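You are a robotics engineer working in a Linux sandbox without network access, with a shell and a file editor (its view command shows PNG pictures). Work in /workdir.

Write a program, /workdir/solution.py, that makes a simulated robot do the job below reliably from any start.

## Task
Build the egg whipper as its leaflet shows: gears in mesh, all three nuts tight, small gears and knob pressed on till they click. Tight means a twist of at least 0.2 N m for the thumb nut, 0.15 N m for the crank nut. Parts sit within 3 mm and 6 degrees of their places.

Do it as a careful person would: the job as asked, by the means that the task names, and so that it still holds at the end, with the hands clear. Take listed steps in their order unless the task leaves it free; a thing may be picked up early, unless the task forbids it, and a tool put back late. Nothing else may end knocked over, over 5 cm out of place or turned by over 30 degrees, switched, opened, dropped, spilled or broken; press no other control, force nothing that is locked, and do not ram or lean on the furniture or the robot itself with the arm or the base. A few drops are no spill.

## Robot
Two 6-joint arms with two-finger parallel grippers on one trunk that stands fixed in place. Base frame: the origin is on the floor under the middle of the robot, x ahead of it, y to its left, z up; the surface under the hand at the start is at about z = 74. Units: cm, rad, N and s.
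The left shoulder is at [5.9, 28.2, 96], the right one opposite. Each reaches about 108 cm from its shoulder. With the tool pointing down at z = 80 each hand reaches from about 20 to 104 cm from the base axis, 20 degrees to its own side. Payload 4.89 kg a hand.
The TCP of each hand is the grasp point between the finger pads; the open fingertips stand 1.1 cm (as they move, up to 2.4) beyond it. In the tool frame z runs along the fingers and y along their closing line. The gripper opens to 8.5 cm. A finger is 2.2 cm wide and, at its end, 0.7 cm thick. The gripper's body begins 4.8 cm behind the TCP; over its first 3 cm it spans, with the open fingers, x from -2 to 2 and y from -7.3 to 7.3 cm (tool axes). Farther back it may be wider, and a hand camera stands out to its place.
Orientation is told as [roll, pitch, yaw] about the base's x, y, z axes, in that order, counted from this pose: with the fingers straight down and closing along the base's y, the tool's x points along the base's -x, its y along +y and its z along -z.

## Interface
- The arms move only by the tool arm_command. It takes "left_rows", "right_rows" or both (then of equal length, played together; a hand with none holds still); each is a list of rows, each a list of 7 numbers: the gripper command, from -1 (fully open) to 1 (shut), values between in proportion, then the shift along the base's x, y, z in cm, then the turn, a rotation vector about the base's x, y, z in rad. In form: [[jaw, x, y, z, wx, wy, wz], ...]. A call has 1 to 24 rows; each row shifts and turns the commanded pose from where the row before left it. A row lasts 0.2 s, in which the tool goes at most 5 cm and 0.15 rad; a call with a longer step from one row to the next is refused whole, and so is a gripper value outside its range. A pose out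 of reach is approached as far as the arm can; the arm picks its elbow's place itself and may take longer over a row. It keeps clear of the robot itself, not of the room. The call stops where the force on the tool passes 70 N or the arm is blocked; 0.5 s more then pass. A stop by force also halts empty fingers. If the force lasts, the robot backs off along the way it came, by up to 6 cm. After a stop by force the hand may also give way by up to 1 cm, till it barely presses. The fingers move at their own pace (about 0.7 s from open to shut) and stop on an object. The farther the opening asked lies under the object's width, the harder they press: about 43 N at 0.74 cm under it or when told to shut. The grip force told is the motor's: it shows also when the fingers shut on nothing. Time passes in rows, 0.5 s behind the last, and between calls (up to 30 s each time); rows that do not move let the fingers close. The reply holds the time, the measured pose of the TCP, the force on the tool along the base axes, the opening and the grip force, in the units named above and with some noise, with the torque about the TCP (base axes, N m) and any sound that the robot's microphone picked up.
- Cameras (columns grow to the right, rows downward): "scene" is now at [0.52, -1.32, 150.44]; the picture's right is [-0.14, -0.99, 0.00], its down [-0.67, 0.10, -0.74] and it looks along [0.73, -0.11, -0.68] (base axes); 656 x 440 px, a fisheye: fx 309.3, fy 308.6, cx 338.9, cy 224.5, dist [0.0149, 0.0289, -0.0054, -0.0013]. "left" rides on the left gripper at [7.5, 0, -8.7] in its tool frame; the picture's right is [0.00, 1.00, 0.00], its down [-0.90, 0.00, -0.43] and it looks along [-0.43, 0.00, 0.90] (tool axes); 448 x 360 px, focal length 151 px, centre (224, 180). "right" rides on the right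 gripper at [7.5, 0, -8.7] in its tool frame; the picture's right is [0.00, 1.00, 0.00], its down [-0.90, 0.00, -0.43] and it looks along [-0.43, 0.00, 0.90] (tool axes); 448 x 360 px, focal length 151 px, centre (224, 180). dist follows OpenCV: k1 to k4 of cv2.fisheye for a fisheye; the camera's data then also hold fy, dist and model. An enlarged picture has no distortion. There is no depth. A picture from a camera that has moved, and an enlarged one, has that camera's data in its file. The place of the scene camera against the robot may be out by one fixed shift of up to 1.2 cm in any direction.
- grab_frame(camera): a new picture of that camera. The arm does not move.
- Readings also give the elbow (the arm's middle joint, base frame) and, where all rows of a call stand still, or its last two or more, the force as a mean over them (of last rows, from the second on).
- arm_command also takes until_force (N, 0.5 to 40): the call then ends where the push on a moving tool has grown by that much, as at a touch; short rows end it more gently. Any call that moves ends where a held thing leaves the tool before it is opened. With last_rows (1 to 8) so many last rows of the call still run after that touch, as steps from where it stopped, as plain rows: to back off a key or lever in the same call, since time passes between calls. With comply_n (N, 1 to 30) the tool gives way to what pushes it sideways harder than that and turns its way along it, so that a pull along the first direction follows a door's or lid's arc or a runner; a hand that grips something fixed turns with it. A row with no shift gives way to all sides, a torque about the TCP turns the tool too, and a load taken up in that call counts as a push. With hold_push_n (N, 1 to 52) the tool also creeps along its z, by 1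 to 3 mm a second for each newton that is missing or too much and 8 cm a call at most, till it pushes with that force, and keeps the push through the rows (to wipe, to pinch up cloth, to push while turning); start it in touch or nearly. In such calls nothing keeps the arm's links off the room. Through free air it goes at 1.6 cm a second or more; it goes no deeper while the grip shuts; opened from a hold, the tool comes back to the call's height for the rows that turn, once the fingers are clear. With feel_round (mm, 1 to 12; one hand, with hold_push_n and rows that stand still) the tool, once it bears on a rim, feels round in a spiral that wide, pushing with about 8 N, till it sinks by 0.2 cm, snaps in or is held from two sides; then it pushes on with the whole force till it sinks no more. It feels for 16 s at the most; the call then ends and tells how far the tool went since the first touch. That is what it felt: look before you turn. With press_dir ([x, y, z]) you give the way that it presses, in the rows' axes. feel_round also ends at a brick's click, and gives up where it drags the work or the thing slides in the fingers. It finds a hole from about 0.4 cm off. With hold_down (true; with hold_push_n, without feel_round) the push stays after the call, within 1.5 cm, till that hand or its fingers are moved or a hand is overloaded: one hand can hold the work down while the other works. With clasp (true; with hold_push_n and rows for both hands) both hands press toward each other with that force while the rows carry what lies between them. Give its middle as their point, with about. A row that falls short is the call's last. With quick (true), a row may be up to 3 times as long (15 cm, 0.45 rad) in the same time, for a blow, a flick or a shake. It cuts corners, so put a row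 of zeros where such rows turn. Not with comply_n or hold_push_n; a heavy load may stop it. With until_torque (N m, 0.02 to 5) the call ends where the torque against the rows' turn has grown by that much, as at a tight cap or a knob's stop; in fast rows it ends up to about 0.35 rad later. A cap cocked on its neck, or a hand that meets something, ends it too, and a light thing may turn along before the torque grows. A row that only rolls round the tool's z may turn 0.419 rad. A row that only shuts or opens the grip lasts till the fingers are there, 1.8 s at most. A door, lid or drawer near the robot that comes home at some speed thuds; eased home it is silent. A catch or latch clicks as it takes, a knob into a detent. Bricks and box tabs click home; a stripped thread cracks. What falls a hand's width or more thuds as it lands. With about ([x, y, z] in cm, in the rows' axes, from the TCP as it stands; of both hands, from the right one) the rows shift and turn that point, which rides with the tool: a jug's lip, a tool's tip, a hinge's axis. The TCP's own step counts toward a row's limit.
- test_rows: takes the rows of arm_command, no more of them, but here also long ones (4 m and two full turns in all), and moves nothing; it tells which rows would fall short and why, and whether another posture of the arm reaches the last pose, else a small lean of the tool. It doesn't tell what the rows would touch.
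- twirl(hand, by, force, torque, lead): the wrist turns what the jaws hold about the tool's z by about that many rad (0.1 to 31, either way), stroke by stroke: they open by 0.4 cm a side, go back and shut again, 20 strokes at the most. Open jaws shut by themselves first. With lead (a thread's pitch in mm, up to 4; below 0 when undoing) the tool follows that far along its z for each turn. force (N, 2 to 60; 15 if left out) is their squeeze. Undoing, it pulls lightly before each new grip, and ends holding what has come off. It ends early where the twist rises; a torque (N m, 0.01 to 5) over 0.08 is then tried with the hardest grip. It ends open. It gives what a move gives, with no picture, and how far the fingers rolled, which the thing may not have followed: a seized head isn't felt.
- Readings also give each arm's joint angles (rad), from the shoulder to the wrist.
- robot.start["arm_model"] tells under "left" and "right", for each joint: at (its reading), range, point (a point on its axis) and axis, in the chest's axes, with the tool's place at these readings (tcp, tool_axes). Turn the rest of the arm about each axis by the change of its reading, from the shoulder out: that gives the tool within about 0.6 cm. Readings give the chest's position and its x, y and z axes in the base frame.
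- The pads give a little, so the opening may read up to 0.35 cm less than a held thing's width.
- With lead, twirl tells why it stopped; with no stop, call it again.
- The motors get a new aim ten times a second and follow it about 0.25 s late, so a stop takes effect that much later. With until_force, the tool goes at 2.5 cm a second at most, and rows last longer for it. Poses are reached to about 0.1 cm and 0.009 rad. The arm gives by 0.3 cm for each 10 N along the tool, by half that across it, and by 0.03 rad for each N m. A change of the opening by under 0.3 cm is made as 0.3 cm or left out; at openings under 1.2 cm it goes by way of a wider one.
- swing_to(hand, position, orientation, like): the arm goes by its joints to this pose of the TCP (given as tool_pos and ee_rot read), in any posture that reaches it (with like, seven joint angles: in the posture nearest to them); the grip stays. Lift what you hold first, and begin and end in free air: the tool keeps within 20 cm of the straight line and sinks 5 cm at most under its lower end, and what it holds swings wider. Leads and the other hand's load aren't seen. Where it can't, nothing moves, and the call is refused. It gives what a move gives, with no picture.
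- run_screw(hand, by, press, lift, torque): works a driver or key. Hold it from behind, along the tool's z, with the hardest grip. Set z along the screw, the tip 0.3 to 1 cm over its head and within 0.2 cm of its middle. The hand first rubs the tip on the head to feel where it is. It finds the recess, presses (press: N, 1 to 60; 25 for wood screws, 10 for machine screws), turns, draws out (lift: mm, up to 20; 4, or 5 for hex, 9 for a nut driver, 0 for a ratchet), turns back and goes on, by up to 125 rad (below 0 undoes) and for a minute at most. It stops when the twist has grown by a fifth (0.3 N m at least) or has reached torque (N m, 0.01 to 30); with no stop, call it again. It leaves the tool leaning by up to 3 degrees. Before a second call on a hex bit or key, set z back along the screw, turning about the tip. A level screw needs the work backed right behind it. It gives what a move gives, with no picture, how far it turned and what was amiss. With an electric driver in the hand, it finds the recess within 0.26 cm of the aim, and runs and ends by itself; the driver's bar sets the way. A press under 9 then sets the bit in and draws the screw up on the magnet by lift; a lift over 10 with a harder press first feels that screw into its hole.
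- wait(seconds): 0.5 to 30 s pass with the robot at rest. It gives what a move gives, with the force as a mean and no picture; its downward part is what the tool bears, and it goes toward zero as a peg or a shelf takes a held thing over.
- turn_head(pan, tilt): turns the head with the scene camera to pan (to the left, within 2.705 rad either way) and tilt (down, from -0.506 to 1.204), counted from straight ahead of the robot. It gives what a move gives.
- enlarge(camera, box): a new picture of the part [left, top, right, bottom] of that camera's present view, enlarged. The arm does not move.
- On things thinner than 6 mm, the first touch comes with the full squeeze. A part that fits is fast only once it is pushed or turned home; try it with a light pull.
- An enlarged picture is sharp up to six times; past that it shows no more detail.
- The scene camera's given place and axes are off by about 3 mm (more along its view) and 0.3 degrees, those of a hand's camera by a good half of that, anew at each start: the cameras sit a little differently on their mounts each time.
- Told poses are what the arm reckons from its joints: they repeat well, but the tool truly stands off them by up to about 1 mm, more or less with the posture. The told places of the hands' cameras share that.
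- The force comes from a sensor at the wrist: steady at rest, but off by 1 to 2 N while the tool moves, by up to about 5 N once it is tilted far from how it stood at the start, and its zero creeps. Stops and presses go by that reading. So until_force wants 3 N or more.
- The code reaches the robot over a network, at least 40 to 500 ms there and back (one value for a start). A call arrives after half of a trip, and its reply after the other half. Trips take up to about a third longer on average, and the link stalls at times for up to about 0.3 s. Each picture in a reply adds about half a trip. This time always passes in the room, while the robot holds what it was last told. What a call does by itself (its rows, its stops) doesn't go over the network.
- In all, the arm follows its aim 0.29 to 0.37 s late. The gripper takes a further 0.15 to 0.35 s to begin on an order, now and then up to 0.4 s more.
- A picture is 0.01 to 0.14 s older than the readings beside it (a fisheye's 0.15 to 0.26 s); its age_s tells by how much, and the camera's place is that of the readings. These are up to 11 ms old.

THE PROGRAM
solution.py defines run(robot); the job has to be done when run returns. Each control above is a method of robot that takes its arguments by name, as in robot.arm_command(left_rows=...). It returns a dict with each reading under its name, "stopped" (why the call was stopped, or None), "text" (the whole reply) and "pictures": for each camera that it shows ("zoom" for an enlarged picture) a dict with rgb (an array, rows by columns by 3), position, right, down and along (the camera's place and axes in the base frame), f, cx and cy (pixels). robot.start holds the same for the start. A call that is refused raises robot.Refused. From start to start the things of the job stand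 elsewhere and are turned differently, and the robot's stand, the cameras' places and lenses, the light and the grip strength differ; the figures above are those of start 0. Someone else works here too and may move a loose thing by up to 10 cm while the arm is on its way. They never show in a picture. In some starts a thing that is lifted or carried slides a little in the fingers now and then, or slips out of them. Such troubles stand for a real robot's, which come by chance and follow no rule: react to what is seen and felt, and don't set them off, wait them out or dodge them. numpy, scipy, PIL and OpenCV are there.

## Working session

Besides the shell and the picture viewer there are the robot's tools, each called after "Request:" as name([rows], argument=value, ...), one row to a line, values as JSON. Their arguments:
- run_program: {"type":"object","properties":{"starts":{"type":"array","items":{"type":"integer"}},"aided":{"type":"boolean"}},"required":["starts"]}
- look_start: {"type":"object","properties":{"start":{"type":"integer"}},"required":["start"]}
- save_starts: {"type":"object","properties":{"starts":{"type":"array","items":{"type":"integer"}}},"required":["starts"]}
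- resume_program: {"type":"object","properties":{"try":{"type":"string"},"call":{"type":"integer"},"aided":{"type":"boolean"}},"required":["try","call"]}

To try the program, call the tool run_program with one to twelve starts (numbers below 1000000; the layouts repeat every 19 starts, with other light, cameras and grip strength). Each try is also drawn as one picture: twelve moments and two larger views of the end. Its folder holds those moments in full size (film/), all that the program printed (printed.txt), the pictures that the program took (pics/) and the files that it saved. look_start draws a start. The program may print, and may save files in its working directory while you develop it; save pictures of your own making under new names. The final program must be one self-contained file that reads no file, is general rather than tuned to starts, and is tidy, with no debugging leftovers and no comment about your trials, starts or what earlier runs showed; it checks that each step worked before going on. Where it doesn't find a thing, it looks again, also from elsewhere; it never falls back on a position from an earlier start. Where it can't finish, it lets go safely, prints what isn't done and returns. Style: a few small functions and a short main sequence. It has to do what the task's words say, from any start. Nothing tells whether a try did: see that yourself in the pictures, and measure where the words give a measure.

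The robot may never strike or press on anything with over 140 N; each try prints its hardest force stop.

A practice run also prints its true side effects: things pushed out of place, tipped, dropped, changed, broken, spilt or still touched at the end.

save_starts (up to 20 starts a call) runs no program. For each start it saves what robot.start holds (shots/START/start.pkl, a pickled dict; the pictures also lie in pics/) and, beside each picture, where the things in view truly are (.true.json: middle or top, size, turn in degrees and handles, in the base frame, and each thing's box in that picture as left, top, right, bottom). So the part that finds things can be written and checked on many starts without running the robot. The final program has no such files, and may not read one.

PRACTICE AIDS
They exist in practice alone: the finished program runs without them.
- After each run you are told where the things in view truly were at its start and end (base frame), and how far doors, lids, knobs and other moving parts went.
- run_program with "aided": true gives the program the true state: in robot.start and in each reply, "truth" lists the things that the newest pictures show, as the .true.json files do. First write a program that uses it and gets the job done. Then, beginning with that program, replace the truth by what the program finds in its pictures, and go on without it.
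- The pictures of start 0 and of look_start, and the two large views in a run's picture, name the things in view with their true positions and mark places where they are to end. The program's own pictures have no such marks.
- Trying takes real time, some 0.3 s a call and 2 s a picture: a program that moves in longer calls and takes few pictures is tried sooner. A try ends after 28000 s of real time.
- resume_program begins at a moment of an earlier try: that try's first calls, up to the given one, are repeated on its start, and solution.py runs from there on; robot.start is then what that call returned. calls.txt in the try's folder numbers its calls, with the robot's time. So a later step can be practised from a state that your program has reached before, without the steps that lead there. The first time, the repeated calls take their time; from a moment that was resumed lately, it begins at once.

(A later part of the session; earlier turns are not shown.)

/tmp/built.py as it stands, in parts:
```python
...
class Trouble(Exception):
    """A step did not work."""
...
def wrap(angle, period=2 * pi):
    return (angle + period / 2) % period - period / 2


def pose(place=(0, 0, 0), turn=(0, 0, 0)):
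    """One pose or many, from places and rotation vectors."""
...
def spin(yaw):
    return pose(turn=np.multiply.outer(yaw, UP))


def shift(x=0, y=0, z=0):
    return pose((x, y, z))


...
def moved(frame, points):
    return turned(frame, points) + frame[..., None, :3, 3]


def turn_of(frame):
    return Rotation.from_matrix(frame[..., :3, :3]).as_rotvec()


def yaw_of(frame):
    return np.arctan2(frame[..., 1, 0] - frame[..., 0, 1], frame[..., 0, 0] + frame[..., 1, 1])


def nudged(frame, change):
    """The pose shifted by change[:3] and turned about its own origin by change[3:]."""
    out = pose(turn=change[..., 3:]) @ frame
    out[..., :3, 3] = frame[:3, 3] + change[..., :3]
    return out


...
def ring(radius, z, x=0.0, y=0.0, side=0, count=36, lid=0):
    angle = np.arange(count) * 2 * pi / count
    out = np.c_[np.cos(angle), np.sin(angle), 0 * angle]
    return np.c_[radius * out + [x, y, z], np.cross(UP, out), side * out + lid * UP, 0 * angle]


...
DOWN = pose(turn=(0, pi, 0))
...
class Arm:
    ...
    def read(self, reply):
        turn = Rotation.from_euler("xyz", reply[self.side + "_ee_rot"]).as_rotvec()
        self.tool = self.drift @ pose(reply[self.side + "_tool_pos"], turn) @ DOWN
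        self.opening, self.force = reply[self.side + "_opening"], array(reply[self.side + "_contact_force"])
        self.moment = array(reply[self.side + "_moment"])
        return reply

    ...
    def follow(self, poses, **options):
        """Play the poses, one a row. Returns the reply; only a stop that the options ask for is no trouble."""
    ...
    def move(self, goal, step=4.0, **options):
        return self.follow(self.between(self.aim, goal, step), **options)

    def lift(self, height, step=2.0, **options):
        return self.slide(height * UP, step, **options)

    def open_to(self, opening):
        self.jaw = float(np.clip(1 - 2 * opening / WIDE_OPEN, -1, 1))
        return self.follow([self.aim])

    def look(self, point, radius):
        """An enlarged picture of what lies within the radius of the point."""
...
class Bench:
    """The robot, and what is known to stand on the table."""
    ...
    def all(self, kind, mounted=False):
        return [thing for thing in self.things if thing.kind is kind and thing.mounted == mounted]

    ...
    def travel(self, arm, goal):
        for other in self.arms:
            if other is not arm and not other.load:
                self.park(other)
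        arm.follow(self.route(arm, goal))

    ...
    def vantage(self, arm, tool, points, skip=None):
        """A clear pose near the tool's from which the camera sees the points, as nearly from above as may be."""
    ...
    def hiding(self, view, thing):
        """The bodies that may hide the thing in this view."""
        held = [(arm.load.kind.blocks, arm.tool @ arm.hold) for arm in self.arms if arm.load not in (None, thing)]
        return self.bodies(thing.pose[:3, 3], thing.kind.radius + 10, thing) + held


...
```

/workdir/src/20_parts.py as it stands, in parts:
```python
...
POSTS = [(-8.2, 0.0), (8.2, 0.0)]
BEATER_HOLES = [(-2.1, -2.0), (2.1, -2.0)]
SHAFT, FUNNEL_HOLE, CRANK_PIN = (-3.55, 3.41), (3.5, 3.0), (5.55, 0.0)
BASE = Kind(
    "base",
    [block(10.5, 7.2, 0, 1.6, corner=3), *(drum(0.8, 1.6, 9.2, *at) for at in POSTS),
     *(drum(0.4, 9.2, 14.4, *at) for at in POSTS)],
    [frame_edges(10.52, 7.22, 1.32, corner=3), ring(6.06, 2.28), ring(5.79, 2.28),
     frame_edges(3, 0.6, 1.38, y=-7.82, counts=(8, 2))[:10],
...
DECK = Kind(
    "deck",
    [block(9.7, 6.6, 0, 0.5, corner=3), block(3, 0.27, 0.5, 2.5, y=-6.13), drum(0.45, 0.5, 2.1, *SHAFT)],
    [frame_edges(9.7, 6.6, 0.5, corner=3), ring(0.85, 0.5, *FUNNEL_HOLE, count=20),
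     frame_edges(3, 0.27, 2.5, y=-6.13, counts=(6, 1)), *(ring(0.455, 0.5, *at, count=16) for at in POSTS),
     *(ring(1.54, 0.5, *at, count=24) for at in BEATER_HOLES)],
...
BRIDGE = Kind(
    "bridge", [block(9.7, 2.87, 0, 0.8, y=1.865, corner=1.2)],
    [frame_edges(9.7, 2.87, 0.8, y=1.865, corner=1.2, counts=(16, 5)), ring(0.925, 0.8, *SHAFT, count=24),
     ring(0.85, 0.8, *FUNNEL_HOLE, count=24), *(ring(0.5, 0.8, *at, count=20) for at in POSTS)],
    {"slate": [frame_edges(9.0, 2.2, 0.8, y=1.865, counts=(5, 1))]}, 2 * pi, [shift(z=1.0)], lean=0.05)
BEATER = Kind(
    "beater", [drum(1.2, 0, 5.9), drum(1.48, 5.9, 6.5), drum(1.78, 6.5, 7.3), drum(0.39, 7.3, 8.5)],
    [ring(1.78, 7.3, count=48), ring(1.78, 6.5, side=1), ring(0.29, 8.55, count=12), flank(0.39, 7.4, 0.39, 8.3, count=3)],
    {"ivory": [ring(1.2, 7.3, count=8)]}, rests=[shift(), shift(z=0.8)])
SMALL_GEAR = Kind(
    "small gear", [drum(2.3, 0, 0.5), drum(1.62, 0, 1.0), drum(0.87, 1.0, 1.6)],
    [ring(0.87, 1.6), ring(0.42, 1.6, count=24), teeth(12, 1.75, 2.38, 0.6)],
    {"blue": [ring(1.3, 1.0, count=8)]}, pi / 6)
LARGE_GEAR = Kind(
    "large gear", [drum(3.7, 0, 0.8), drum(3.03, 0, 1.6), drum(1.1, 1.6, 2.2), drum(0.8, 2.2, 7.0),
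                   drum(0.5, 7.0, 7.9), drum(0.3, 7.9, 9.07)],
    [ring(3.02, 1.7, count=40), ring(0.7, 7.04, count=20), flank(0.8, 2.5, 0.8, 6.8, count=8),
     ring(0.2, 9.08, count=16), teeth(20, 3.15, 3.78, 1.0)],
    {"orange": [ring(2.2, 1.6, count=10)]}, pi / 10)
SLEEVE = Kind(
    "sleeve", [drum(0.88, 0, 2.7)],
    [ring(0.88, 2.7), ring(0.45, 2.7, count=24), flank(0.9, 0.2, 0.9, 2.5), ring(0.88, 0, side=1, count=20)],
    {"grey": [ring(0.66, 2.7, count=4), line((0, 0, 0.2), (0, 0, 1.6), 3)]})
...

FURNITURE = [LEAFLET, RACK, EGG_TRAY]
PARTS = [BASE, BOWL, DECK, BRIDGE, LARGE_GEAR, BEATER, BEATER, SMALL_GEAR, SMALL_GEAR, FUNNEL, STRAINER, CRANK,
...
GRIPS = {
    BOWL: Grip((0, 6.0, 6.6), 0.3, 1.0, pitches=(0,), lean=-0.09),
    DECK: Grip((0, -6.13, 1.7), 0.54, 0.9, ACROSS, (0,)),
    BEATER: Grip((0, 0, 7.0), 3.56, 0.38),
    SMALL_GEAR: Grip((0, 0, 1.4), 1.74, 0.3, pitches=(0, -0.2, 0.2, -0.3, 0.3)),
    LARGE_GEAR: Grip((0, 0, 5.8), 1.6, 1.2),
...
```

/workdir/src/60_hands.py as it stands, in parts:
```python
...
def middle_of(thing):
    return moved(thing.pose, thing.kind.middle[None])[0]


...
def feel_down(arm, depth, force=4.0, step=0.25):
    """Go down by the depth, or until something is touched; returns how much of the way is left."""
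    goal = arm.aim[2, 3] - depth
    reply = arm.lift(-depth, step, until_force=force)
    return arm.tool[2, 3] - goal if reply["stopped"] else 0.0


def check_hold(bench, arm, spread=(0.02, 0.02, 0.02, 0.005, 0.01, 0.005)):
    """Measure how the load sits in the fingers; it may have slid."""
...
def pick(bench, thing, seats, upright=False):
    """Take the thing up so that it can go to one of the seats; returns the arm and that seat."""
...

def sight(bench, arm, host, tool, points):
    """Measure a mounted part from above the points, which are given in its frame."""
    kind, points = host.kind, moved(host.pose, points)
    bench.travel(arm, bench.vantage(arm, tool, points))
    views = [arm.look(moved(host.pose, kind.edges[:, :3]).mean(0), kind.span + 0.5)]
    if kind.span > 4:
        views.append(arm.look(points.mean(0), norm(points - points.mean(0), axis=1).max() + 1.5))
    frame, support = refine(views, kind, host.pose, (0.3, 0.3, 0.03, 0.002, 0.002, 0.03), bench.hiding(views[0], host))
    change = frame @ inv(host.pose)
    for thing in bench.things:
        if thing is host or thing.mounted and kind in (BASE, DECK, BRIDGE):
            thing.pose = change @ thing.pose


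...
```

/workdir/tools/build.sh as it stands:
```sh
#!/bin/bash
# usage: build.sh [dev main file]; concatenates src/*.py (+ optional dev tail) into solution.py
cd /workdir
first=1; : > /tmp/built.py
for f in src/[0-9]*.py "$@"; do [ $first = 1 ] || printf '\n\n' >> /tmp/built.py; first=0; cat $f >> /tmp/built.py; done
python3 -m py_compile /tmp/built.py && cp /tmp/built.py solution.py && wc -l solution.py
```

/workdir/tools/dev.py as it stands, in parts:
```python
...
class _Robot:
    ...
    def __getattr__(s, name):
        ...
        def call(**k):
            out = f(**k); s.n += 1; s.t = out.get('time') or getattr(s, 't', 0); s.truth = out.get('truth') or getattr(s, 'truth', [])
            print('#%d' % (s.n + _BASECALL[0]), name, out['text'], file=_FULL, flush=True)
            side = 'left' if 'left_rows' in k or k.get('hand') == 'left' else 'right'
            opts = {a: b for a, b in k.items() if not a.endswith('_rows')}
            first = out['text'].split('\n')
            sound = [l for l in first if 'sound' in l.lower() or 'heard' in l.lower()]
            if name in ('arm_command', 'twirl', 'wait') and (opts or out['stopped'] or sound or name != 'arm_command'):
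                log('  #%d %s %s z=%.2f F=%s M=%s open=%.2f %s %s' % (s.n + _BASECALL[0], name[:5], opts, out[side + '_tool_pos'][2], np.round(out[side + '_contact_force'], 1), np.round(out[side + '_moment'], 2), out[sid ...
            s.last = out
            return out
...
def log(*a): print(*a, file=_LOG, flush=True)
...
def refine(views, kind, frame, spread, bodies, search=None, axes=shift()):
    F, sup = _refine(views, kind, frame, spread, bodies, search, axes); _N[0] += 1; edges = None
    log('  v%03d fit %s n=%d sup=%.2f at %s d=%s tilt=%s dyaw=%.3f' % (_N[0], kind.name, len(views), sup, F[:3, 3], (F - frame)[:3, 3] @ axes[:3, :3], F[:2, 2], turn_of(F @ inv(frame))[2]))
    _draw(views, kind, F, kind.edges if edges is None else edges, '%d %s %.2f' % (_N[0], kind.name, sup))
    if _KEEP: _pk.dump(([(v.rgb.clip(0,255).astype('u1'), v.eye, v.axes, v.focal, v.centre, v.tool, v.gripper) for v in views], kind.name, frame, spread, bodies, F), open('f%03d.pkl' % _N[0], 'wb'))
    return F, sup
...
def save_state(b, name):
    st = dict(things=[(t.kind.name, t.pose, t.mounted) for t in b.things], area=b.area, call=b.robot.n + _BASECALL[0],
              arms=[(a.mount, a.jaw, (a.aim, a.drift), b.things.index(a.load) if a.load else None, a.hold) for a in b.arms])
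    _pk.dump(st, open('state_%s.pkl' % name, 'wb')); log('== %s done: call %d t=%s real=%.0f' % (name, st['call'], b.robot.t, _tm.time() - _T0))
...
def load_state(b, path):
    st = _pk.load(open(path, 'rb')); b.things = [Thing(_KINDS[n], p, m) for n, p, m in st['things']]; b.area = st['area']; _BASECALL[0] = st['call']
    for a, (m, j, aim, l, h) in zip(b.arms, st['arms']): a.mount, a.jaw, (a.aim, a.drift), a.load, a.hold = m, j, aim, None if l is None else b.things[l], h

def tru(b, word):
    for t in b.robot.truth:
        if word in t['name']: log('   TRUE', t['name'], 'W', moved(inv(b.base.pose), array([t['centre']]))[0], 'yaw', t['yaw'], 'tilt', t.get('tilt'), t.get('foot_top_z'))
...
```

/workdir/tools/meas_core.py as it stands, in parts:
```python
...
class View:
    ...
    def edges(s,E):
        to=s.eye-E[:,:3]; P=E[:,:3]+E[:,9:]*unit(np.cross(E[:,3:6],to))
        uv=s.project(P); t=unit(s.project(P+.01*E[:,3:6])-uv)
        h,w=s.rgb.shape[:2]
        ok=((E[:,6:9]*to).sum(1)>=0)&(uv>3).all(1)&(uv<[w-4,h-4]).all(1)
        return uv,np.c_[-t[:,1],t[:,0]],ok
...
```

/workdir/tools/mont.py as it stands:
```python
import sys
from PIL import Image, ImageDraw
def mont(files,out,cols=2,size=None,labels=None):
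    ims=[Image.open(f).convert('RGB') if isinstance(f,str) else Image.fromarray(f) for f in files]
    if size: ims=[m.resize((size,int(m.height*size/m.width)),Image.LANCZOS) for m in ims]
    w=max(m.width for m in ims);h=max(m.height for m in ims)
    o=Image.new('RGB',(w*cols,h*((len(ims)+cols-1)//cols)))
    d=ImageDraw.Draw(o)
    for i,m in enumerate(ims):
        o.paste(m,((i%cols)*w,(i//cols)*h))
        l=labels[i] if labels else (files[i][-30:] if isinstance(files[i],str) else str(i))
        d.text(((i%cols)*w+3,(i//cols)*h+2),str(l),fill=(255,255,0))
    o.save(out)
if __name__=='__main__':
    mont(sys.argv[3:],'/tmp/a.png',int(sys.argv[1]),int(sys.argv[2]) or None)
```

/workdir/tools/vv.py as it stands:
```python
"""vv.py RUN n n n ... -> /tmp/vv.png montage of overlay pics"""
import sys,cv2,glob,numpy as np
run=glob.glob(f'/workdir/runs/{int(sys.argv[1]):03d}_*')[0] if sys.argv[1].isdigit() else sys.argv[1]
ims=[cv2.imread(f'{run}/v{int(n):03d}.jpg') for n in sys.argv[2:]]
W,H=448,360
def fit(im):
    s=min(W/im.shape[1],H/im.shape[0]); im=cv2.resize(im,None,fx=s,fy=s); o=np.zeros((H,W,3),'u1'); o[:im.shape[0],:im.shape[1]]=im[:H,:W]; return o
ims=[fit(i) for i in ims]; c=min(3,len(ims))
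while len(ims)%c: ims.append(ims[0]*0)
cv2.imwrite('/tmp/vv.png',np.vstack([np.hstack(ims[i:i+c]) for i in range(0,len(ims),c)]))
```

```bash
cd /workdir && cat runs/014_start0/log.txt
```

```text
0 [-0.12 -0.05  0.06] [-0.02  0.06  0.01] [-0.   -0.02  0.04] [ 0.01 -0.03  0.06] [-0.01 -0.02  0.  ] [4. 4. 4. 4. 4.]
1 [0.02 0.01 0.12] [0.01 0.01 0.09] [-0.    0.01  0.03] [0.01 0.   0.09] [-0.    0.01  0.03] [4. 4. 4. 4. 4.]
2 [-0.03 -0.06  0.04] [0.03 0.04 0.03] [ 0.01 -0.07  0.01] [ 0.03 -0.05  0.02] [-0.   -0.05  0.04] [3. 4. 3. 3. 4.]
0 [0.02 0.09 0.02] [-0.01 -0.08  0.  ] [ 0.04  0.03 -0.02] [0.01 0.01 0.03] [-0.    0.01 -0.01] [4. 4. 4. 4. 4.]
1 [-0.03 -0.03  0.01] [-0.01  0.06 -0.02] [ 0.01 -0.06  0.04] [ 0.03 -0.06 -0.01] [ 0.03 -0.06  0.03] [4. 4. 4. 4. 5.]
2 [-0.01  0.07  0.05] [ 0.01 -0.06  0.08] [-0.06  0.03  0.1 ] [-0.04  0.03  0.05] [-0.03  0.03  0.09] [10. 10. 10. 10. 10.]
0 [-0.02  0.07 -0.05] [-0.02 -0.06 -0.05] [ 0.06  0.06 -0.08] [ 0.04  0.07 -0.03] [ 0.04  0.04 -0.04] [6. 7. 7. 6. 7.]
1 [ 0.03 -0.05  0.05] [-0.09  0.09 -0.02] [ 0.05 -0.    0.04] [0.04 0.01 0.02] [ 0.03 -0.02 -0.01] [4. 4. 4. 4. 4.]
2 [-0.02 -0.    0.03] [0.04 0.   0.05] [ 0.03 -0.01  0.01] [0.03 0.   0.04] [ 0.02 -0.01  0.03] [2. 1. 2. 2. 2.]
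0 [-0.05  0.09 -0.04] [-0.03 -0.02  0.03] [ 0.06 -0.02 -0.07] [ 0.06 -0.03 -0.04] [ 0.06 -0.02 -0.07] [6. 6. 6. 6. 6.]
1 [-0.08 -0.02 -0.01] [ 0.04 -0.03  0.04] [0.03 0.1  0.01] [ 0.05  0.11 -0.04] [-0.03  0.02  0.02] [5. 5. 6. 6. 6.]
2 [0.   0.08 0.03] [ 0.   -0.05  0.05] [0.   0.02 0.04] [0.02 0.05 0.05] [ 0.01  0.03 -0.04] [6. 6. 7. 6. 6.]
```

```bash
cd /workdir && cat > tools/m3.py <<'EOF'
def run(robot):
    bench=Bench(_Robot(robot))
    load_state(bench,'/workdir/runs/013_start0/state_cal.pkl')
    arm=bench.arms[1]
    arm.move(shift(55,-5,105)@spin(.5)@DOWN); arm.look(arm.tool[:3,3],1); T0=arm.tool; cmd=np.zeros(6)
    def go(*rows):
        nonlocal cmd
        rows=[list(r)+[0]*(6-len(r)) for r in rows]
        arm.read(robot.arm_command(right_rows=[[-1]+r for r in rows])); cmd=cmd+np.sum(rows,0); arm.look(arm.tool[:3,3],1)
        log('cmd',np.round(cmd[:3],2),np.round(cmd[3:]*1000),'err',np.round((arm.tool-T0)[:3,3]-cmd[:3],2),np.round((turn_of(arm.tool@inv(T0))-cmd[3:])*1000,1))
    for i in range(10): go((0,.025,0))
    for i in range(10): go((0,-.025,0))
    log('with z')
    for i in range(10): go((0,.025,-.4),(0,0,-.4))
    log('x with z')
    for i in range(8): go((.025,0,.4),(0,0,.4))
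    log('there and back')
    for d in (.31,.33,.35,.37,.39): go((0,-.3,0),(0,0,0),(0,d,0))
    log('yaw')
    for i in range(8): go((0,0,0,0,0,.002))
    log('yaw with roll')
    for i in range(5): go((0,0,0,.03,0,.002),(0,0,0),(0,0,0,-.03,0,0))
EOF
tools/build.sh tools/dev.py tools/m3.py
```

```text
1097 solution.py
```

Request:
resume_program(try="runs/013_start0", call=27)

```text
start 0: the program ran to its end; ended at 151 s after 114 calls; force stops 0; side effects: none; picture: runs/015_start0/film.png
truly, at the start (base frame, cm): whipper base middle [50.4, -4.7, 81.2], turned 104.0 degrees; whipper bowl middle [57.3, -26.9, 77.8], turned -71.0 degrees; gear deck middle [47.9, 19.6, 76.2], turned -4.0 degrees; bridge plate middle [70.0, 17.7, 75.8], turned -100.0 degrees; beater middle [85.7, -41.4, 78.2], turned 165.0 degrees; beater middle [63.9, -39.7, 78.2], turned 174.0 degrees; large gear middle [71.4, -10.2, 78.5], turned 31.0 degrees; spacer sleeve middle [60.8, 35.2, 75.3], turned -49.0 degrees; spacer sleeve middle [45.0, 30.0, 75.3], turned -47.0 degrees; crank arm middle [71.3, 0.9, 75.2], turned -61.0 degrees; funnel middle [95.5, -29.4, 77.3], turned -68.0 degrees; yolk strainer middle [82.7, -34.4, 74.9], turned 80.0 degrees; small gear middle [38.3, -26.9, 74.8], turned -76.0 degrees; small gear middle [42.5, -35.1, 74.8], turned 21.0 degrees; thumb nut middle [79.0, 27.4, 74.8], turned -52.0 degrees; thumb nut middle [42.3, 40.8, 74.8], turned 52.0 degrees
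truly, at the end (base frame, cm): whipper base middle [50.4, -4.7, 81.2], turned 104.0 degrees; whipper bowl middle [57.3, -26.9, 77.8], turned -71.0 degrees; gear deck middle [47.9, 19.6, 76.2], turned -4.0 degrees; bridge plate middle [70.0, 17.7, 75.8], turned -100.0 degrees; beater middle [85.7, -41.4, 78.2], turned 165.0 degrees; beater middle [63.9, -39.7, 78.2], turned 174.0 degrees; large gear middle [71.4, -10.2, 78.5], turned 31.0 degrees; spacer sleeve middle [60.8, 35.2, 75.3], turned -49.0 degrees; spacer sleeve middle [45.0, 30.0, 75.3], turned -47.0 degrees; crank arm middle [71.3, 0.9, 75.2], turned -61.0 degrees; funnel middle [95.5, -29.4, 77.3], turned -68.0 degrees; yolk strainer middle [82.7, -34.4, 74.9], turned 80.0 degrees; small gear middle [38.3, -26.9, 74.8], turned -76.0 degrees; small gear middle [42.5, -35.1, 74.8], turned 21.0 degrees; thumb nut middle [79.0, 27.4, 74.8], turned -52.0 degrees; thumb nut middle [42.3, 40.8, 74.8], turned 52.0 degrees
```

```bash
cd /workdir && cat runs/015_start0/log.txt
```

```text
cmd [0.   0.02 0.  ] [0. 0. 0.] err [-0.   -0.03  0.  ] [-0.2 -0.1 -1.5]
cmd [0.   0.05 0.  ] [0. 0. 0.] err [-0.   -0.05 -0.  ] [-0.2 -0.1 -1.4]
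cmd [0.   0.08 0.  ] [0. 0. 0.] err [-0.   -0.08  0.  ] [-0.2 -0.1 -1.4]
cmd [0.  0.1 0. ] [0. 0. 0.] err [-0.02 -0.03 -0.01] [-0.5 -0.3 -0.9]
cmd [0.   0.12 0.  ] [0. 0. 0.] err [-0.02 -0.05 -0.01] [-0.4 -0.3 -0.9]
cmd [0.   0.15 0.  ] [0. 0. 0.] err [-0.02 -0.08 -0.01] [-0.4 -0.3 -0.9]
cmd [0.   0.18 0.  ] [0. 0. 0.] err [-0.02 -0.1  -0.01] [-0.4 -0.3 -0.9]
cmd [0.  0.2 0. ] [0. 0. 0.] err [-0.02 -0.13 -0.01] [-0.4 -0.4 -0.9]
cmd [0.   0.22 0.  ] [0. 0. 0.] err [-0.01 -0.06 -0.01] [-0.5 -0.4 -1.1]
cmd [0.   0.25 0.  ] [0. 0. 0.] err [-0.01 -0.08 -0.01] [-0.4 -0.4 -1.1]
cmd [0.   0.22 0.  ] [0. 0. 0.] err [-0.01 -0.06 -0.01] [-0.4 -0.4 -1.1]
cmd [0.  0.2 0. ] [0. 0. 0.] err [-0.01 -0.03 -0.01] [-0.4 -0.4 -1.1]
cmd [0.   0.18 0.  ] [0. 0. 0.] err [-0.01 -0.01 -0.01] [-0.4 -0.4 -1.1]
cmd [0.   0.15 0.  ] [0. 0. 0.] err [-0.02 -0.07  0.  ] [-0.4 -0.5 -1.3]
cmd [0.   0.12 0.  ] [0. 0. 0.] err [-0.02 -0.05  0.  ] [-0.4 -0.4 -1.3]
cmd [0.  0.1 0. ] [0. 0. 0.] err [-0.02 -0.02  0.  ] [-0.5 -0.4 -1.3]
cmd [0.   0.08 0.  ] [0. 0. 0.] err [-0.02  0.    0.  ] [-0.4 -0.4 -1.3]
cmd [0.   0.05 0.  ] [0. 0. 0.] err [-0.02  0.03  0.  ] [-0.4 -0.4 -1.2]
cmd [0.   0.03 0.  ] [0. 0. 0.] err [-0.02 -0.08 -0.01] [-0.7 -0.5 -1.4]
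cmd [0. 0. 0.] [0. 0. 0.] err [-0.02 -0.06 -0.01] [-0.7 -0.4 -1.4]
with z
cmd [ 0.    0.03 -0.8 ] [0. 0. 0.] err [-0.01 -0.06  0.04] [-0.5  0.  -1.1]
cmd [ 0.    0.05 -1.6 ] [0. 0. 0.] err [-0.02 -0.07  0.03] [-0.3 -0.  -1.1]
cmd [ 0.    0.08 -2.4 ] [0. 0. 0.] err [ 0.01 -0.02  0.  ] [-0.5 -0.5 -0.9]
cmd [ 0.   0.1 -3.2] [0. 0. 0.] err [-0.02 -0.05  0.04] [-0.6  0.1 -1.1]
cmd [ 0.    0.12 -4.  ] [0. 0. 0.] err [ 0.01 -0.08  0.01] [-0.6 -0.3 -1.1]
cmd [ 0.    0.15 -4.8 ] [0. 0. 0.] err [-0.  -0.1 -0. ] [-0.5 -0.  -1.4]
cmd [ 0.    0.18 -5.6 ] [0. 0. 0.] err [ 0.01 -0.01  0.06] [-0.5  0.  -1.3]
cmd [ 0.   0.2 -6.4] [0. 0. 0.] err [-0.   -0.02  0.01] [-0.4 -0.1 -1.2]
cmd [ 0.    0.22 -7.2 ] [0. 0. 0.] err [-0.02 -0.08 -0.  ] [-0.5  0.1 -1. ]
cmd [ 0.    0.25 -8.  ] [0. 0. 0.] err [ 0.03 -0.1   0.09] [ 0.1 -0.8 -1.2]
x with z
cmd [ 0.02  0.25 -7.2 ] [0. 0. 0.] err [-0.   -0.09 -0.  ] [-0.4  0.  -1.3]
cmd [ 0.05  0.25 -6.4 ] [0. 0. 0.] err [-0.01 -0.09  0.07] [-0.5 -0.7 -1.1]
cmd [ 0.08  0.25 -5.6 ] [0. 0. 0.] err [-0.05 -0.08 -0.02] [-0.7 -0.2 -1.1]
cmd [ 0.1   0.25 -4.8 ] [0. 0. 0.] err [-0.08 -0.09 -0.02] [-0.4 -0.4 -1.3]
cmd [ 0.12  0.25 -4.  ] [0. 0. 0.] err [-0.07 -0.11  0.04] [-0.4 -0.4 -1.2]
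cmd [ 0.15  0.25 -3.2 ] [0. 0. 0.] err [-0.03 -0.12 -0.01] [-0.7 -0.1 -1.2]
cmd [ 0.18  0.25 -2.4 ] [0. 0. 0.] err [-0.03 -0.09  0.02] [-0.5 -0.1 -1.4]
cmd [ 0.2   0.25 -1.6 ] [0. 0. 0.] err [-0.06 -0.12  0.03] [-0.2 -0.7 -1.2]
there and back
cmd [ 0.2   0.26 -1.6 ] [0. 0. 0.] err [-0.08 -0.06  0.03] [-0.5 -0.4 -1.1]
cmd [ 0.2   0.29 -1.6 ] [0. 0. 0.] err [-0.09 -0.1   0.  ] [-0.4 -0.4 -1.1]
cmd [ 0.2   0.34 -1.6 ] [0. 0. 0.] err [-0.1  -0.03  0.01] [-0.6 -0.4 -1.3]
cmd [ 0.2   0.41 -1.6 ] [0. 0. 0.] err [-0.09 -0.08  0.02] [-0.6 -0.3 -1.3]
cmd [ 0.2  0.5 -1.6] [0. 0. 0.] err [-0.1  -0.09  0.  ] [-0.4 -0.5 -1.2]
yaw
cmd [ 0.2  0.5 -1.6] [0. 0. 2.] err [-0.1  -0.09  0.  ] [-0.3 -0.4 -3.1]
cmd [ 0.2  0.5 -1.6] [0. 0. 4.] err [-0.1  -0.09  0.  ] [-0.3 -0.4 -5.2]
cmd [ 0.2  0.5 -1.6] [0. 0. 6.] err [-0.1  -0.09  0.  ] [-0.3 -0.4 -7.2]
cmd [ 0.2  0.5 -1.6] [0. 0. 8.] err [-0.11 -0.09 -0.01] [-0.5 -0.3 -0.4]
cmd [ 0.2  0.5 -1.6] [ 0.  0. 10.] err [-0.12 -0.09 -0.01] [-0.5 -0.3 -2.5]
cmd [ 0.2  0.5 -1.6] [ 0.  0. 12.] err [-0.11 -0.09 -0.01] [-0.5 -0.3 -4.5]
cmd [ 0.2  0.5 -1.6] [ 0.  0. 14.] err [-0.11 -0.09  0.  ] [-0.5 -0.3 -6.5]
cmd [ 0.2  0.5 -1.6] [ 0.  0. 16.] err [-0.12 -0.09 -0.01] [-0.5 -0.3 -8.4]
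yaw with roll
cmd [ 0.2  0.5 -1.6] [ 0.  0. 18.] err [-0.07 -0.09  0.  ] [-3.1 -0.4 -0.4]
cmd [ 0.2  0.5 -1.6] [ 0.  0. 20.] err [-0.08 -0.08  0.02] [-3.9  0.2 -2.1]
cmd [ 0.2  0.5 -1.6] [ 0.  0. 22.] err [-0.06 -0.07  0.04] [-4.7  0.7 -3.8]
cmd [ 0.2  0.5 -1.6] [ 0.  0. 24.] err [-0.07 -0.06  0.02] [-1.9  2.1 -5.1]
cmd [ 0.2  0.5 -1.6] [ 0.  0. 26.] err [-0.07 -0.04  0.02] [-3.   3.  -6.6]
```

```bash
cd /workdir
cat >> tools/load.py <<'EOF'
EOF
cat > tools/ed.py <<'EOF'
def sub(p,*pairs):
    p='/workdir/'+p; s=open(p).read()
    for a,b in pairs:
        assert s.count(a)==1,(p,a,s.count(a)); s=s.replace(a,b)
    open(p,'w').write(s)
def between(p,a,b,new):
    p='/workdir/'+p; s=open(p).read(); i=s.index(a); j=s.index(b,i+1) if b else len(s)
    open(p,'w').write(s[:i]+new+s[j:])
EOF
python3 - <<'EOF'
exec(open('/workdir/tools/ed.py').read())
between('src/60_hands.py','def sight(',None,'''def remeasure(bench, view, part, spread):
    """Measure a mounted part anew; a plate takes the whole assembly along. Returns the support."""
    frame, support = refine([view], part.kind, part.pose, spread, bench.hiding(view, part))
    change = frame @ inv(part.pose)
    for thing in bench.things:
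        if support > 0.5 and (thing is part or thing.mounted and part.kind in PLATES):
            thing.pose = change @ thing.pose
    return support


def sight(bench, arm, host, tool, points):
    """Measure the assembly and then the host from above the points, which are given in its frame."""
    bench.travel(arm, bench.vantage(arm, tool, moved(host.pose, points)))
    plate = next(thing for kind in PLATES for thing in bench.all(kind, mounted=True))
    view = arm.look(moved(plate.pose, plate.kind.edges[:, :3]).mean(0), plate.kind.span)
    if remeasure(bench, view, plate, (0.5, 0.5, 0.03, 0.002, 0.002, 0.06)) < 0.5:
        raise Trouble("the whipper is not where it was")
    points = moved(host.pose, points)
    view = arm.look(points.mean(0), norm(points - points.mean(0), axis=1).max() + 1.2)
    turn = 0.003 if host.kind in PLATES else 0.16
    if remeasure(bench, view, host, (0.12, 0.12, 0.03, 0.002, 0.002, turn)) < 0.5:
        raise Trouble(f"the {host.kind.name} does not show well")


def line_up(bench, arm, goal):
    """Bring the load to the goal by what the camera sees of it, in the smallest steps that the arm can make."""
    for attempt in range(5):
        check_hold(bench, arm)
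        turn = turn_of(goal @ inv(arm.load.pose))
        turn = 0.009 * np.round(turn / 0.009) * (abs(turn) > 0.005 + 0.002 * attempt)
        target = nudged(arm.aim, np.r_[0, 0, 0, turn])
        way = (goal - target @ arm.hold)[:3, 3]
        way = 0.1 * np.round(way / 0.1) * (abs(way) > array([0.055, 0.055, 0.2]) + 0.005 * attempt)
        if not (way.any() or turn.any()):
            return
        arm.move(pose(way) @ target, 1.0)
''')
sub('src/20_parts.py',("FURNITURE = [","PLATES = [BRIDGE, DECK, BASE]\nFURNITURE = ["))
sub('tools/dev.py',("sound = [l for l in first if 'sound' in l.lower() or 'heard' in l.lower()]","sound = [(a, b if len(str(b)) < 300 else '') for a, b in out.items() if not a.startswith(('left', 'right', 'chest', 'head', 'time', 'text', 'stopped', 'pictures', 'truth'))]"),
 ("(out['stopped'] or '')[:160]","(out['stopped'] or '').replace('the force on the tool changed by as much as was asked; the commanded pose now lies on the row', 'FORCE').split(\"'s line\")[0][:260]"))
EOF
cat > tools/m2.py <<'EOF'
def put(bench, arm, host, local, entry, points, force=6, step=0.3, off=(0,0), mesh=None, feel=True):
    thing=arm.load
    goal = lambda h: shift(*off,h) @ host.pose @ local
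    sight(bench, arm, host, goal(entry) @ inv(arm.hold), points)
    if mesh:
        remeasure(bench, arm.look(middle_of(mesh), 3), mesh, (.1,.1,.03,.002,.002,.27))
        a = np.arctan2(*(goal(0) - mesh.pose)[1::-1, 3]); pa, pb = mesh.kind.period, thing.kind.period
        want = a + pi + pb * (0.5 - (yaw_of(mesh.pose) - a) / pa)
        local = local @ spin(wrap(want - yaw_of(goal(0)), pb))
    bench.travel(arm, goal(entry+1.0) @ inv(arm.hold))
    line_up(bench, arm, goal(entry+1.0))
    log('lined', (thing.pose-goal(entry+1))[:3,3], turn_of(thing.pose@inv(goal(0)))*1000)
    feel_down(arm, entry+1+.8, force, step)
    left=lambda: ((arm.tool@arm.hold)-goal(0))[:3,3]
    log('left',left())
    if left()[2]>.25 and feel:
        arm.follow([arm.aim]*2, hold_push_n=8, feel_round=3, press_dir=[0,0,-1]); log('left',left())
    return left
def release(bench, arm):
    thing=arm.load
    thing.pose=arm.tool@arm.hold
    arm.open_to(GRIPS[thing.kind].width+1.0); arm.load=None; thing.mounted=True
    arm.lift(3)
    v=arm.look(middle_of(thing),thing.kind.span+1)
    thing.pose,_=refine([v],thing.kind,thing.pose,(.15,.15,.2,.02,.02,.03),bench.hiding(v,thing))
    log('in base',(inv(bench.base.pose)@thing.pose)[:3,3]); tru(bench, thing.kind.name)
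ALL=spin(np.arange(24)*pi/12)
TOPS=[ring(0.35,14.4,*at,count=6)[:,:3] for at in POSTS]
def step(bench, kind, host, at, entry, points, turns=ALL, **k):
    arm,seat=pick(bench,bench.all(kind)[0],host.pose@shift(*at)@turns); thing=arm.load
    left=put(bench,arm,host,inv(host.pose)@seat,entry,points,**k)
    return arm,thing,left
def settle(bench,thing,host,at):
    thing.pose=pose(moved(host.pose,array([at]))[0])@spin(yaw_of(thing.pose))
EOF
cat > tools/m4.py <<'EOF'
def run(robot):
    bench=Bench(_Robot(robot))
    load_state(bench,'/workdir/runs/013_start0/state_beaters.pkl')
    base=bench.base; deck=bench.all(DECK,True)[0]; gears=[]
    for b in bench.all(BEATER,True):
        b.pose=shift(*b.pose[:2,3],77.25)
        arm,thing,left=step(bench,SMALL_GEAR,b,(0,0,7.3),1.2,ring(1.2,7.4,count=8)[:,:3],mesh=gears[0] if gears else None,feel=False)
        feel_down(arm,2,30,.15); log('left',left())
        release(bench,arm); settle(bench,thing,b,(0,0,7.3)); gears.append(thing)
    save_state(bench,'gears')
    arm,thing,left=step(bench,LARGE_GEAR,deck,(*SHAFT,.5),2.4,np.r_[ring(.5,2.1,*SHAFT,count=6),ring(2,1.5,*BEATER_HOLES[0],count=6)][:,:3],mesh=gears[0]); release(bench,arm); settle(bench,thing,deck,(*SHAFT,.5))
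    save_state(bench,'large')
    for at,top in zip(POSTS,TOPS):
        arm,thing,left=step(bench,SLEEVE,base,(*at,9.7),4.7,top); release(bench,arm); settle(bench,thing,base,(*at,9.7))
    save_state(bench,'sleeves')
    arm,thing,left=step(bench,BRIDGE,base,(0,0,12.4),6.4,np.vstack(TOPS),turns=shift()[None]); release(bench,arm); settle(bench,thing,base,(0,0,12.4))
    save_state(bench,'bridge')
EOF
tools/build.sh tools/dev.py tools/m2.py tools/m4.py
```

```text
1139 solution.py
```

Request:
resume_program(try="runs/013_start0", call=145, aided=true)

```text
start 0: the program crashed; ended at 409 s after 117 calls; force stops 0; side effects: whip bridge is still touched; picture: runs/016_start0/film.png
truly, at the start (base frame, cm): whipper base middle [50.4, -4.7, 81.2], turned 104.0 degrees; whipper bowl middle [57.3, -26.9, 77.8], turned -71.0 degrees; gear deck middle [47.9, 19.6, 76.2], turned -4.0 degrees; bridge plate middle [70.0, 17.7, 75.8], turned -100.0 degrees; beater middle [85.7, -41.4, 78.2], turned 165.0 degrees; beater middle [63.9, -39.7, 78.2], turned 174.0 degrees; large gear middle [71.4, -10.2, 78.5], turned 31.0 degrees; spacer sleeve middle [60.8, 35.2, 75.3], turned -49.0 degrees; spacer sleeve middle [45.0, 30.0, 75.3], turned -47.0 degrees; crank arm middle [71.3, 0.9, 75.2], turned -61.0 degrees; funnel middle [95.5, -29.4, 77.3], turned -68.0 degrees; yolk strainer middle [82.7, -34.4, 74.9], turned 80.0 degrees; small gear middle [38.3, -26.9, 74.8], turned -76.0 degrees; small gear middle [42.5, -35.1, 74.8], turned 21.0 degrees; thumb nut middle [79.0, 27.4, 74.8], turned -52.0 degrees; thumb nut middle [42.3, 40.8, 74.8], turned 52.0 degrees
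truly, at the end (base frame, cm): whipper base middle [50.4, -4.6, 81.2], turned 104.0 degrees; whipper bowl middle [49.9, -4.7, 79.4], turned 136.0 degrees; gear deck middle [49.9, -4.8, 84.5], turned 104.0 degrees; bridge plate middle [51.9, -13.0, 107.2], turned 103.0 degrees; large gear middle [47.4, -9.0, 88.3], turned -63.0 degrees; spacer sleeve middle [47.9, 3.2, 85.1], turned -72.0 degrees; spacer sleeve middle [51.8, -12.7, 85.1], turned -73.0 degrees; crank arm middle [71.3, 0.9, 75.2], turned -61.0 degrees; yolk strainer middle [82.7, -34.4, 74.9], turned 80.0 degrees; small gear middle [52.3, -6.5, 85.4], turned -106.0 degrees; small gear middle [51.3, -2.3, 85.4], turned 60.0 degrees; thumb nut middle [79.0, 27.4, 74.8], turned -52.0 degrees; thumb nut middle [42.3, 40.8, 74.8], turned 52.0 degrees; crank knob middle [55.4, 35.0, 75.2], turned 147.0 degrees; white egg middle [58.1, -55.4, 77.6], turned 0.0 degrees; white egg middle [58.1, -49.6, 77.6], turned 0.0 degrees
Traceback (most recent call last):
  File "solution.py", line 1138, in run
    arm,thing,left=step(bench,BRIDGE,base,(0,0,12.4),6.4,np.vstack(TOPS),turns=shift()[None]); release(bench,arm); settle(bench,thing,base,(0,0,12.4))
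                   ~~~~^^^^^^^^^^^^^^^^^^^^^^^^^^^^^^^^^^^^^^^^^^^^^^^^^^^^^^^^^^^^^^^^^^^^^^
  File "solution.py", line 1117, in step
    left=put(bench,arm,host,inv(host.pose)@seat,entry,points,**k)
  File "solution.py", line 1090, in put
    sight(bench, arm, host, goal(entry) @ inv(arm.hold), points)
    ~~~~~^^^^^^^^^^^^^^^^^^^^^^^^^^^^^^^^^^^^^^^^^^^^^^^^^^^^^^^
  File "solution.py", line 1008, in sight
    raise Trouble("the whipper is not where it was")
<run_path>.Trouble: the whipper is not where it was
```

```bash
cd /workdir && cat runs/016_start0/log.txt | cut -c1-330
```

```text
  v001 fit small gear n=1 sup=0.74 at [ 38.425 -26.887  74.008] d=[ 0.001 -0.014  0.008] tilt=[-0. -0.] dyaw=-0.008
  v002 fit small gear n=2 sup=0.74 at [ 38.422 -26.887  74.002] d=[-0.003  0.    -0.006] tilt=[-0. -0.] dyaw=0.030
  #152 arm_c {'until_force': 5.0} z=77.67 F=[-0.2 -0.4 -0.2] M=[ 0.05 -0.07 -0.03] open=3.11  
  v003 fit small gear n=1 sup=0.77 at [ 38.41  -26.855  73.966] d=[-0.01   0.047 -0.013] tilt=[-0.002 -0.   ] dyaw=0.004
  v004 fit deck n=1 sup=0.97 at [49.978 -4.763 83.221] d=[0.032 0.065 0.009] tilt=[-0.001  0.   ] dyaw=-0.001
  v005 fit beater n=1 sup=0.92 at [52.417 -6.411 77.25 ] d=[ 0.069 -0.046 -0.009] tilt=[ 0. -0.] dyaw=0.002
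  v006 fit small gear n=1 sup=0.72 at [52.429 -6.424 86.701] d=[-0.002 -0.    -0.001] tilt=[ 0.005 -0.001] dyaw=0.000
  v007 fit small gear n=1 sup=0.71 at [52.442 -6.412 86.712] d=[-0.001  0.    -0.001] tilt=[ 0.005 -0.001] dyaw=0.000
lined [ 0.023  0.    -0.038] [ 0.612  4.418 -2.826]
  #163 arm_c {'until_force': 6} z=88.33 F=[0.2 0.5 1.6] M=[-0.03  0.02 -0.02] open=1.79 stopped in row 10 (right hand): FORCE 
left [-0.016 -0.031  0.073]
  #164 arm_c {'until_force': 30} z=88.22 F=[0.3 0.7 1.4] M=[-0.05 -0.04 -0.01] open=1.79 stopped in row 12 (right hand): FORCE [('heard', 'snap')]
left [ 0.044  0.019 -0.037]
  v008 fit small gear n=1 sup=0.91 at [52.477 -6.369 84.573] d=[0.014 0.024 0.06 ] tilt=[-0.007 -0.015] dyaw=-0.017
in base [-2.15  -2.052 10.548]
   TRUE small gear W [-2.236 -1.85  11.275] yaw -106.0 tilt 1 [84.5, 86.2]
   TRUE small gear W [-27.721  14.415   0.778] yaw 21.0 tilt 0 [74.0, 75.6]
  v009 fit small gear n=1 sup=0.78 at [ 42.652 -35.038  74.035] d=[0.004 0.011 0.035] tilt=[-0. -0.] dyaw=-0.013
  v010 fit small gear n=2 sup=0.73 at [ 42.651 -35.034  74.039] d=[-0.001  0.003  0.004] tilt=[-0. -0.] dyaw=0.001
  #174 arm_c {'until_force': 5.0} z=77.45 F=[0.2 0.  0.2] M=[-0.01  0.   -0.02] open=3.16  
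  v011 fit small gear n=1 sup=0.71 at [ 42.608 -35.026  74.015] d=[-0.001  0.017  0.014] tilt=[-0.002  0.   ] dyaw=-0.002
  v012 fit deck n=1 sup=0.93 at [49.977 -4.805 83.226] d=[-0.001 -0.042  0.004] tilt=[-0.001  0.   ] dyaw=-0.001
  v013 fit beater n=1 sup=0.95 at [51.468 -2.289 77.246] d=[ 0.002 -0.018 -0.008] tilt=[ 0. -0.] dyaw=0.002
  v014 fit small gear n=1 sup=0.79 at [52.47  -6.425 84.554] d=[0.054 0.032 0.   ] tilt=[ 0. -0.] dyaw=-0.017
  v015 fit small gear n=1 sup=0.74 at [51.44  -2.245 86.802] d=[0.003 0.001 0.003] tilt=[-0.    -0.002] dyaw=0.000
lined [-0.029  0.045  0.056] [ 2.006 -0.483  2.816]
  #184 arm_c {'until_force': 6} z=88.19 F=[0.2 1.  1.6] M=[-0.14 -0.02  0.  ] open=1.71 stopped in row 10 (right hand): FORCE 
left [0.025 0.018 0.206]
  #185 arm_c {'until_force': 30} z=88.06 F=[-1.   0.3  2.4] M=[-0.09 -0.01 -0.02] open=1.71 stopped in row 12 (right hand): FORCE [('heard', 'snap')]
left [0.008 0.009 0.076]
  v016 fit small gear n=1 sup=0.73 at [51.492 -2.272 84.625] d=[0.014 0.008 0.004] tilt=[ 0.    -0.004] dyaw=0.029
in base [ 2.107 -2.067 10.599]
   TRUE small gear W [-2.193 -1.864 11.271] yaw -106.0 tilt 1 [84.5, 86.2]
   TRUE small gear W [ 2.124 -1.875 11.274] yaw 60.0 tilt 1 [84.5, 86.2]
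== gears done: call 188 t=295.4 real=155
  v017 fit large gear n=1 sup=0.89 at [ 71.562 -10.152  74.09 ] d=[ 0.016 -0.027  0.09 ] tilt=[-0.001  0.   ] dyaw=-0.114
  v018 fit large gear n=2 sup=0.87 at [ 71.536 -10.131  74.111] d=[-0.026  0.021  0.02 ] tilt=[-0.001  0.   ] dyaw=0.003
  #195 arm_c {'until_force': 5.0} z=81.02 F=[-0.1  0.4  0.3] M=[-0.07 -0.02  0.  ] open=3.05  
  v019 fit large gear n=1 sup=0.75 at [ 71.56  -10.145  74.112] d=[-0.007  0.02  -0.01 ] tilt=[-0.005  0.   ] dyaw=0.003
  v020 fit deck n=1 sup=0.96 at [50.002 -4.808 83.231] d=[ 0.025 -0.003  0.005] tilt=[-0.001  0.   ] dyaw=0.001
  v021 fit deck n=1 sup=0.91 at [50.01  -4.809 83.238] d=[ 0.009 -0.001  0.007] tilt=[-0.001  0.   ] dyaw=0.000
  v022 fit small gear n=1 sup=0.97 at [52.473 -6.434 84.568] d=[-0.032 -0.007  0.001] tilt=[ 0. -0.] dyaw=0.015
  v023 fit large gear n=1 sup=0.73 at [47.543 -9.028 87.146] d=[-0.004  0.004 -0.002] tilt=[-0.    -0.001] dyaw=-0.001
lined [0.013 0.033 0.008] [ 0.775  0.588 -1.977]
  #205 arm_c {'until_force': 6} z=90.76 F=[-0.7  0.2  1.4] M=[-0.04 -0.1  -0.01] open=1.57 stopped in row 14 (right hand): FORCE 
left [0.012 0.078 0.078]
  v024 fit large gear n=1 sup=0.85 at [47.539 -8.986 83.863] d=[-0.003 -0.003  0.048] tilt=[-0.002 -0.002] dyaw=-0.002
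in base [-3.479  3.383  9.826]
   TRUE large gear W [-3.462  3.518 14.263] yaw -63.0 tilt 0 [83.7, 92.8]
== large done: call 208 t=322.3 real=180
  v025 fit sleeve n=1 sup=0.79 at [45.006 29.943 73.971] d=[ 0.005 -0.014 -0.029] tilt=[ 0. -0.] dyaw=0.000
  v026 fit sleeve n=2 sup=0.78 at [45.008 29.948 73.984] d=[0.002 0.004 0.013] tilt=[ 0. -0.] dyaw=0.000
  #216 arm_c {'until_force': 5.0} z=77.95 F=[ 0.6 -1.   0.2] M=[0.13 0.08 0.  ] open=3.19  
  v027 fit sleeve n=1 sup=0.79 at [45.037 29.966 73.979] d=[-0.012  0.018 -0.004] tilt=[ 0.    -0.001] dyaw=-0.000
  v028 fit deck n=1 sup=0.96 at [49.91  -4.832 83.236] d=[-0.101 -0.023 -0.002] tilt=[-0.001  0.   ] dyaw=0.002
  v029 fit base n=1 sup=0.55 at [49.917 -4.728 74.036] d=[-0.001  0.107 -0.   ] tilt=[-0.001  0.   ] dyaw=-0.000
  v030 fit sleeve n=1 sup=0.86 at [ 51.842 -12.884  89.481] d=[-0.001  0.001  0.   ] tilt=[ 0.001 -0.006] dyaw=0.000
  v031 fit sleeve n=1 sup=0.82 at [ 51.838 -12.703  89.48 ] d=[-0.003  0.001 -0.   ] tilt=[0.004 0.001] dyaw=-0.000
lined [-0.007 -0.01   0.04 ] [-0.542  4.936 -3.951]
  #227 arm_c {'until_force': 6} z=91.14 F=[ 0.5 -1.3  0.4] M=[ 0.06  0.07 -0.01] open=1.76 stopped in row 10 (left hand): FORCE 
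left [-0.016 -0.057  3.42 ]
  #228 arm_c {'hold_push_n': 8, 'feel_round': 3, 'press_dir': [0, 0, -1]} z=87.72 F=[ 0.1 -0.7  0.7] M=[ 0.11  0.02 -0.01] open=1.76 stopped in row 2 (left hand): it sank and bears again, or is held from two sides; the commanded pose is now the measured one [('the left tool went since the first touch', [0.0, -0.08, -3.42])]
left [-0.041 -0.093 -0.   ]
  v032 fit sleeve n=1 sup=0.81 at [ 51.798 -12.736  83.71 ] d=[-0.006  0.05  -0.029] tilt=[ 0.013 -0.004] dyaw=0.000
in base [-8.231  0.056  9.67 ]
   TRUE spacer sleeve W [ 36.222 -20.017   1.261] yaw -49.0 tilt 0 [74.0, 76.7]
   TRUE spacer sleeve W [-8.197  0.044 11.06 ] yaw -73.0 tilt 0 [83.7, 86.4]
  v033 fit sleeve n=1 sup=0.79 at [60.861 35.11  73.98 ] d=[ 0.015 -0.005 -0.02 ] tilt=[ 0.    -0.001] dyaw=0.000
  v034 fit sleeve n=2 sup=0.76 at [60.853 35.137 73.976] d=[-0.008  0.027 -0.003] tilt=[ 0.    -0.001] dyaw=-0.000
  #238 arm_c {'until_force': 5.0} z=77.95 F=[-0.4 -0.8  0.5] M=[ 0.11 -0.04  0.  ] open=3.25  
  v035 fit sleeve n=1 sup=0.82 at [60.854 35.15  73.994] d=[-0.003  0.016  0.001] tilt=[-0.001 -0.002] dyaw=-0.000
  v036 fit deck n=1 sup=0.92 at [49.926 -4.809 83.232] d=[ 0.02  -0.083 -0.004] tilt=[-0.001  0.   ] dyaw=-0.004
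  v037 fit base n=1 sup=0.81 at [49.836 -4.808 74.032] d=[-0.1    0.003 -0.001] tilt=[-0.002  0.   ] dyaw=0.000
  v038 fit sleeve n=1 sup=0.82 at [47.943  3.139 89.407] d=[-0.002 -0.    -0.   ] tilt=[ 0.001 -0.002] dyaw=-0.000
lined [ 0.036 -0.029 -0.02 ] [1.785 2.599 2.065]
  #247 arm_c {'until_force': 6} z=87.69 F=[ 0.  -0.1  1.6] M=[0.01 0.06 0.  ] open=1.76 stopped in row 21 (left hand): FORCE 
left [0.036 0.013 0.031]
  v039 fit sleeve n=1 sup=0.83 at [47.916  3.204 83.744] d=[-0.028  0.023 -0.013] tilt=[0.002 0.003] dyaw=0.000
in base [ 8.233 -0.017  9.717]
   TRUE spacer sleeve W [ 8.232 -0.002 11.074] yaw -72.0 tilt 0 [83.7, 86.4]
   TRUE spacer sleeve W [-8.139 -0.085 11.063] yaw -73.0 tilt 0 [83.7, 86.4]
== sleeves done: call 250 t=387.5 real=252
  v040 fit bridge n=1 sup=1.00 at [68.168 18.025 75.432] d=[0.008 0.007 0.246] tilt=[0.007 0.01 ] dyaw=-0.001
  v041 fit bridge n=2 sup=1.00 at [68.17  18.035 75.466] d=[0.002 0.01  0.034] tilt=[0.005 0.006] dyaw=0.001
  #257 arm_c {'until_force': 5.0} z=77.40 F=[ 0.6 -0.6 -0.1] M=[0.08 0.09 0.  ] open=7.20  
  v042 fit bridge n=1 sup=0.85 at [68.172 18.    75.408] d=[-0.01  -0.034  0.014] tilt=[0.005 0.001] dyaw=0.002
  v043 fit deck n=1 sup=0.41 at [49.986 -4.788 83.231] d=[ 0.164  0.018 -0.   ] tilt=[-0.002  0.   ] dyaw=0.005
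```

```bash
cd /workdir && python3 tools/vv.py 16 7 14 22 23 24 29 37 42 43
```

```text
(no output)
```

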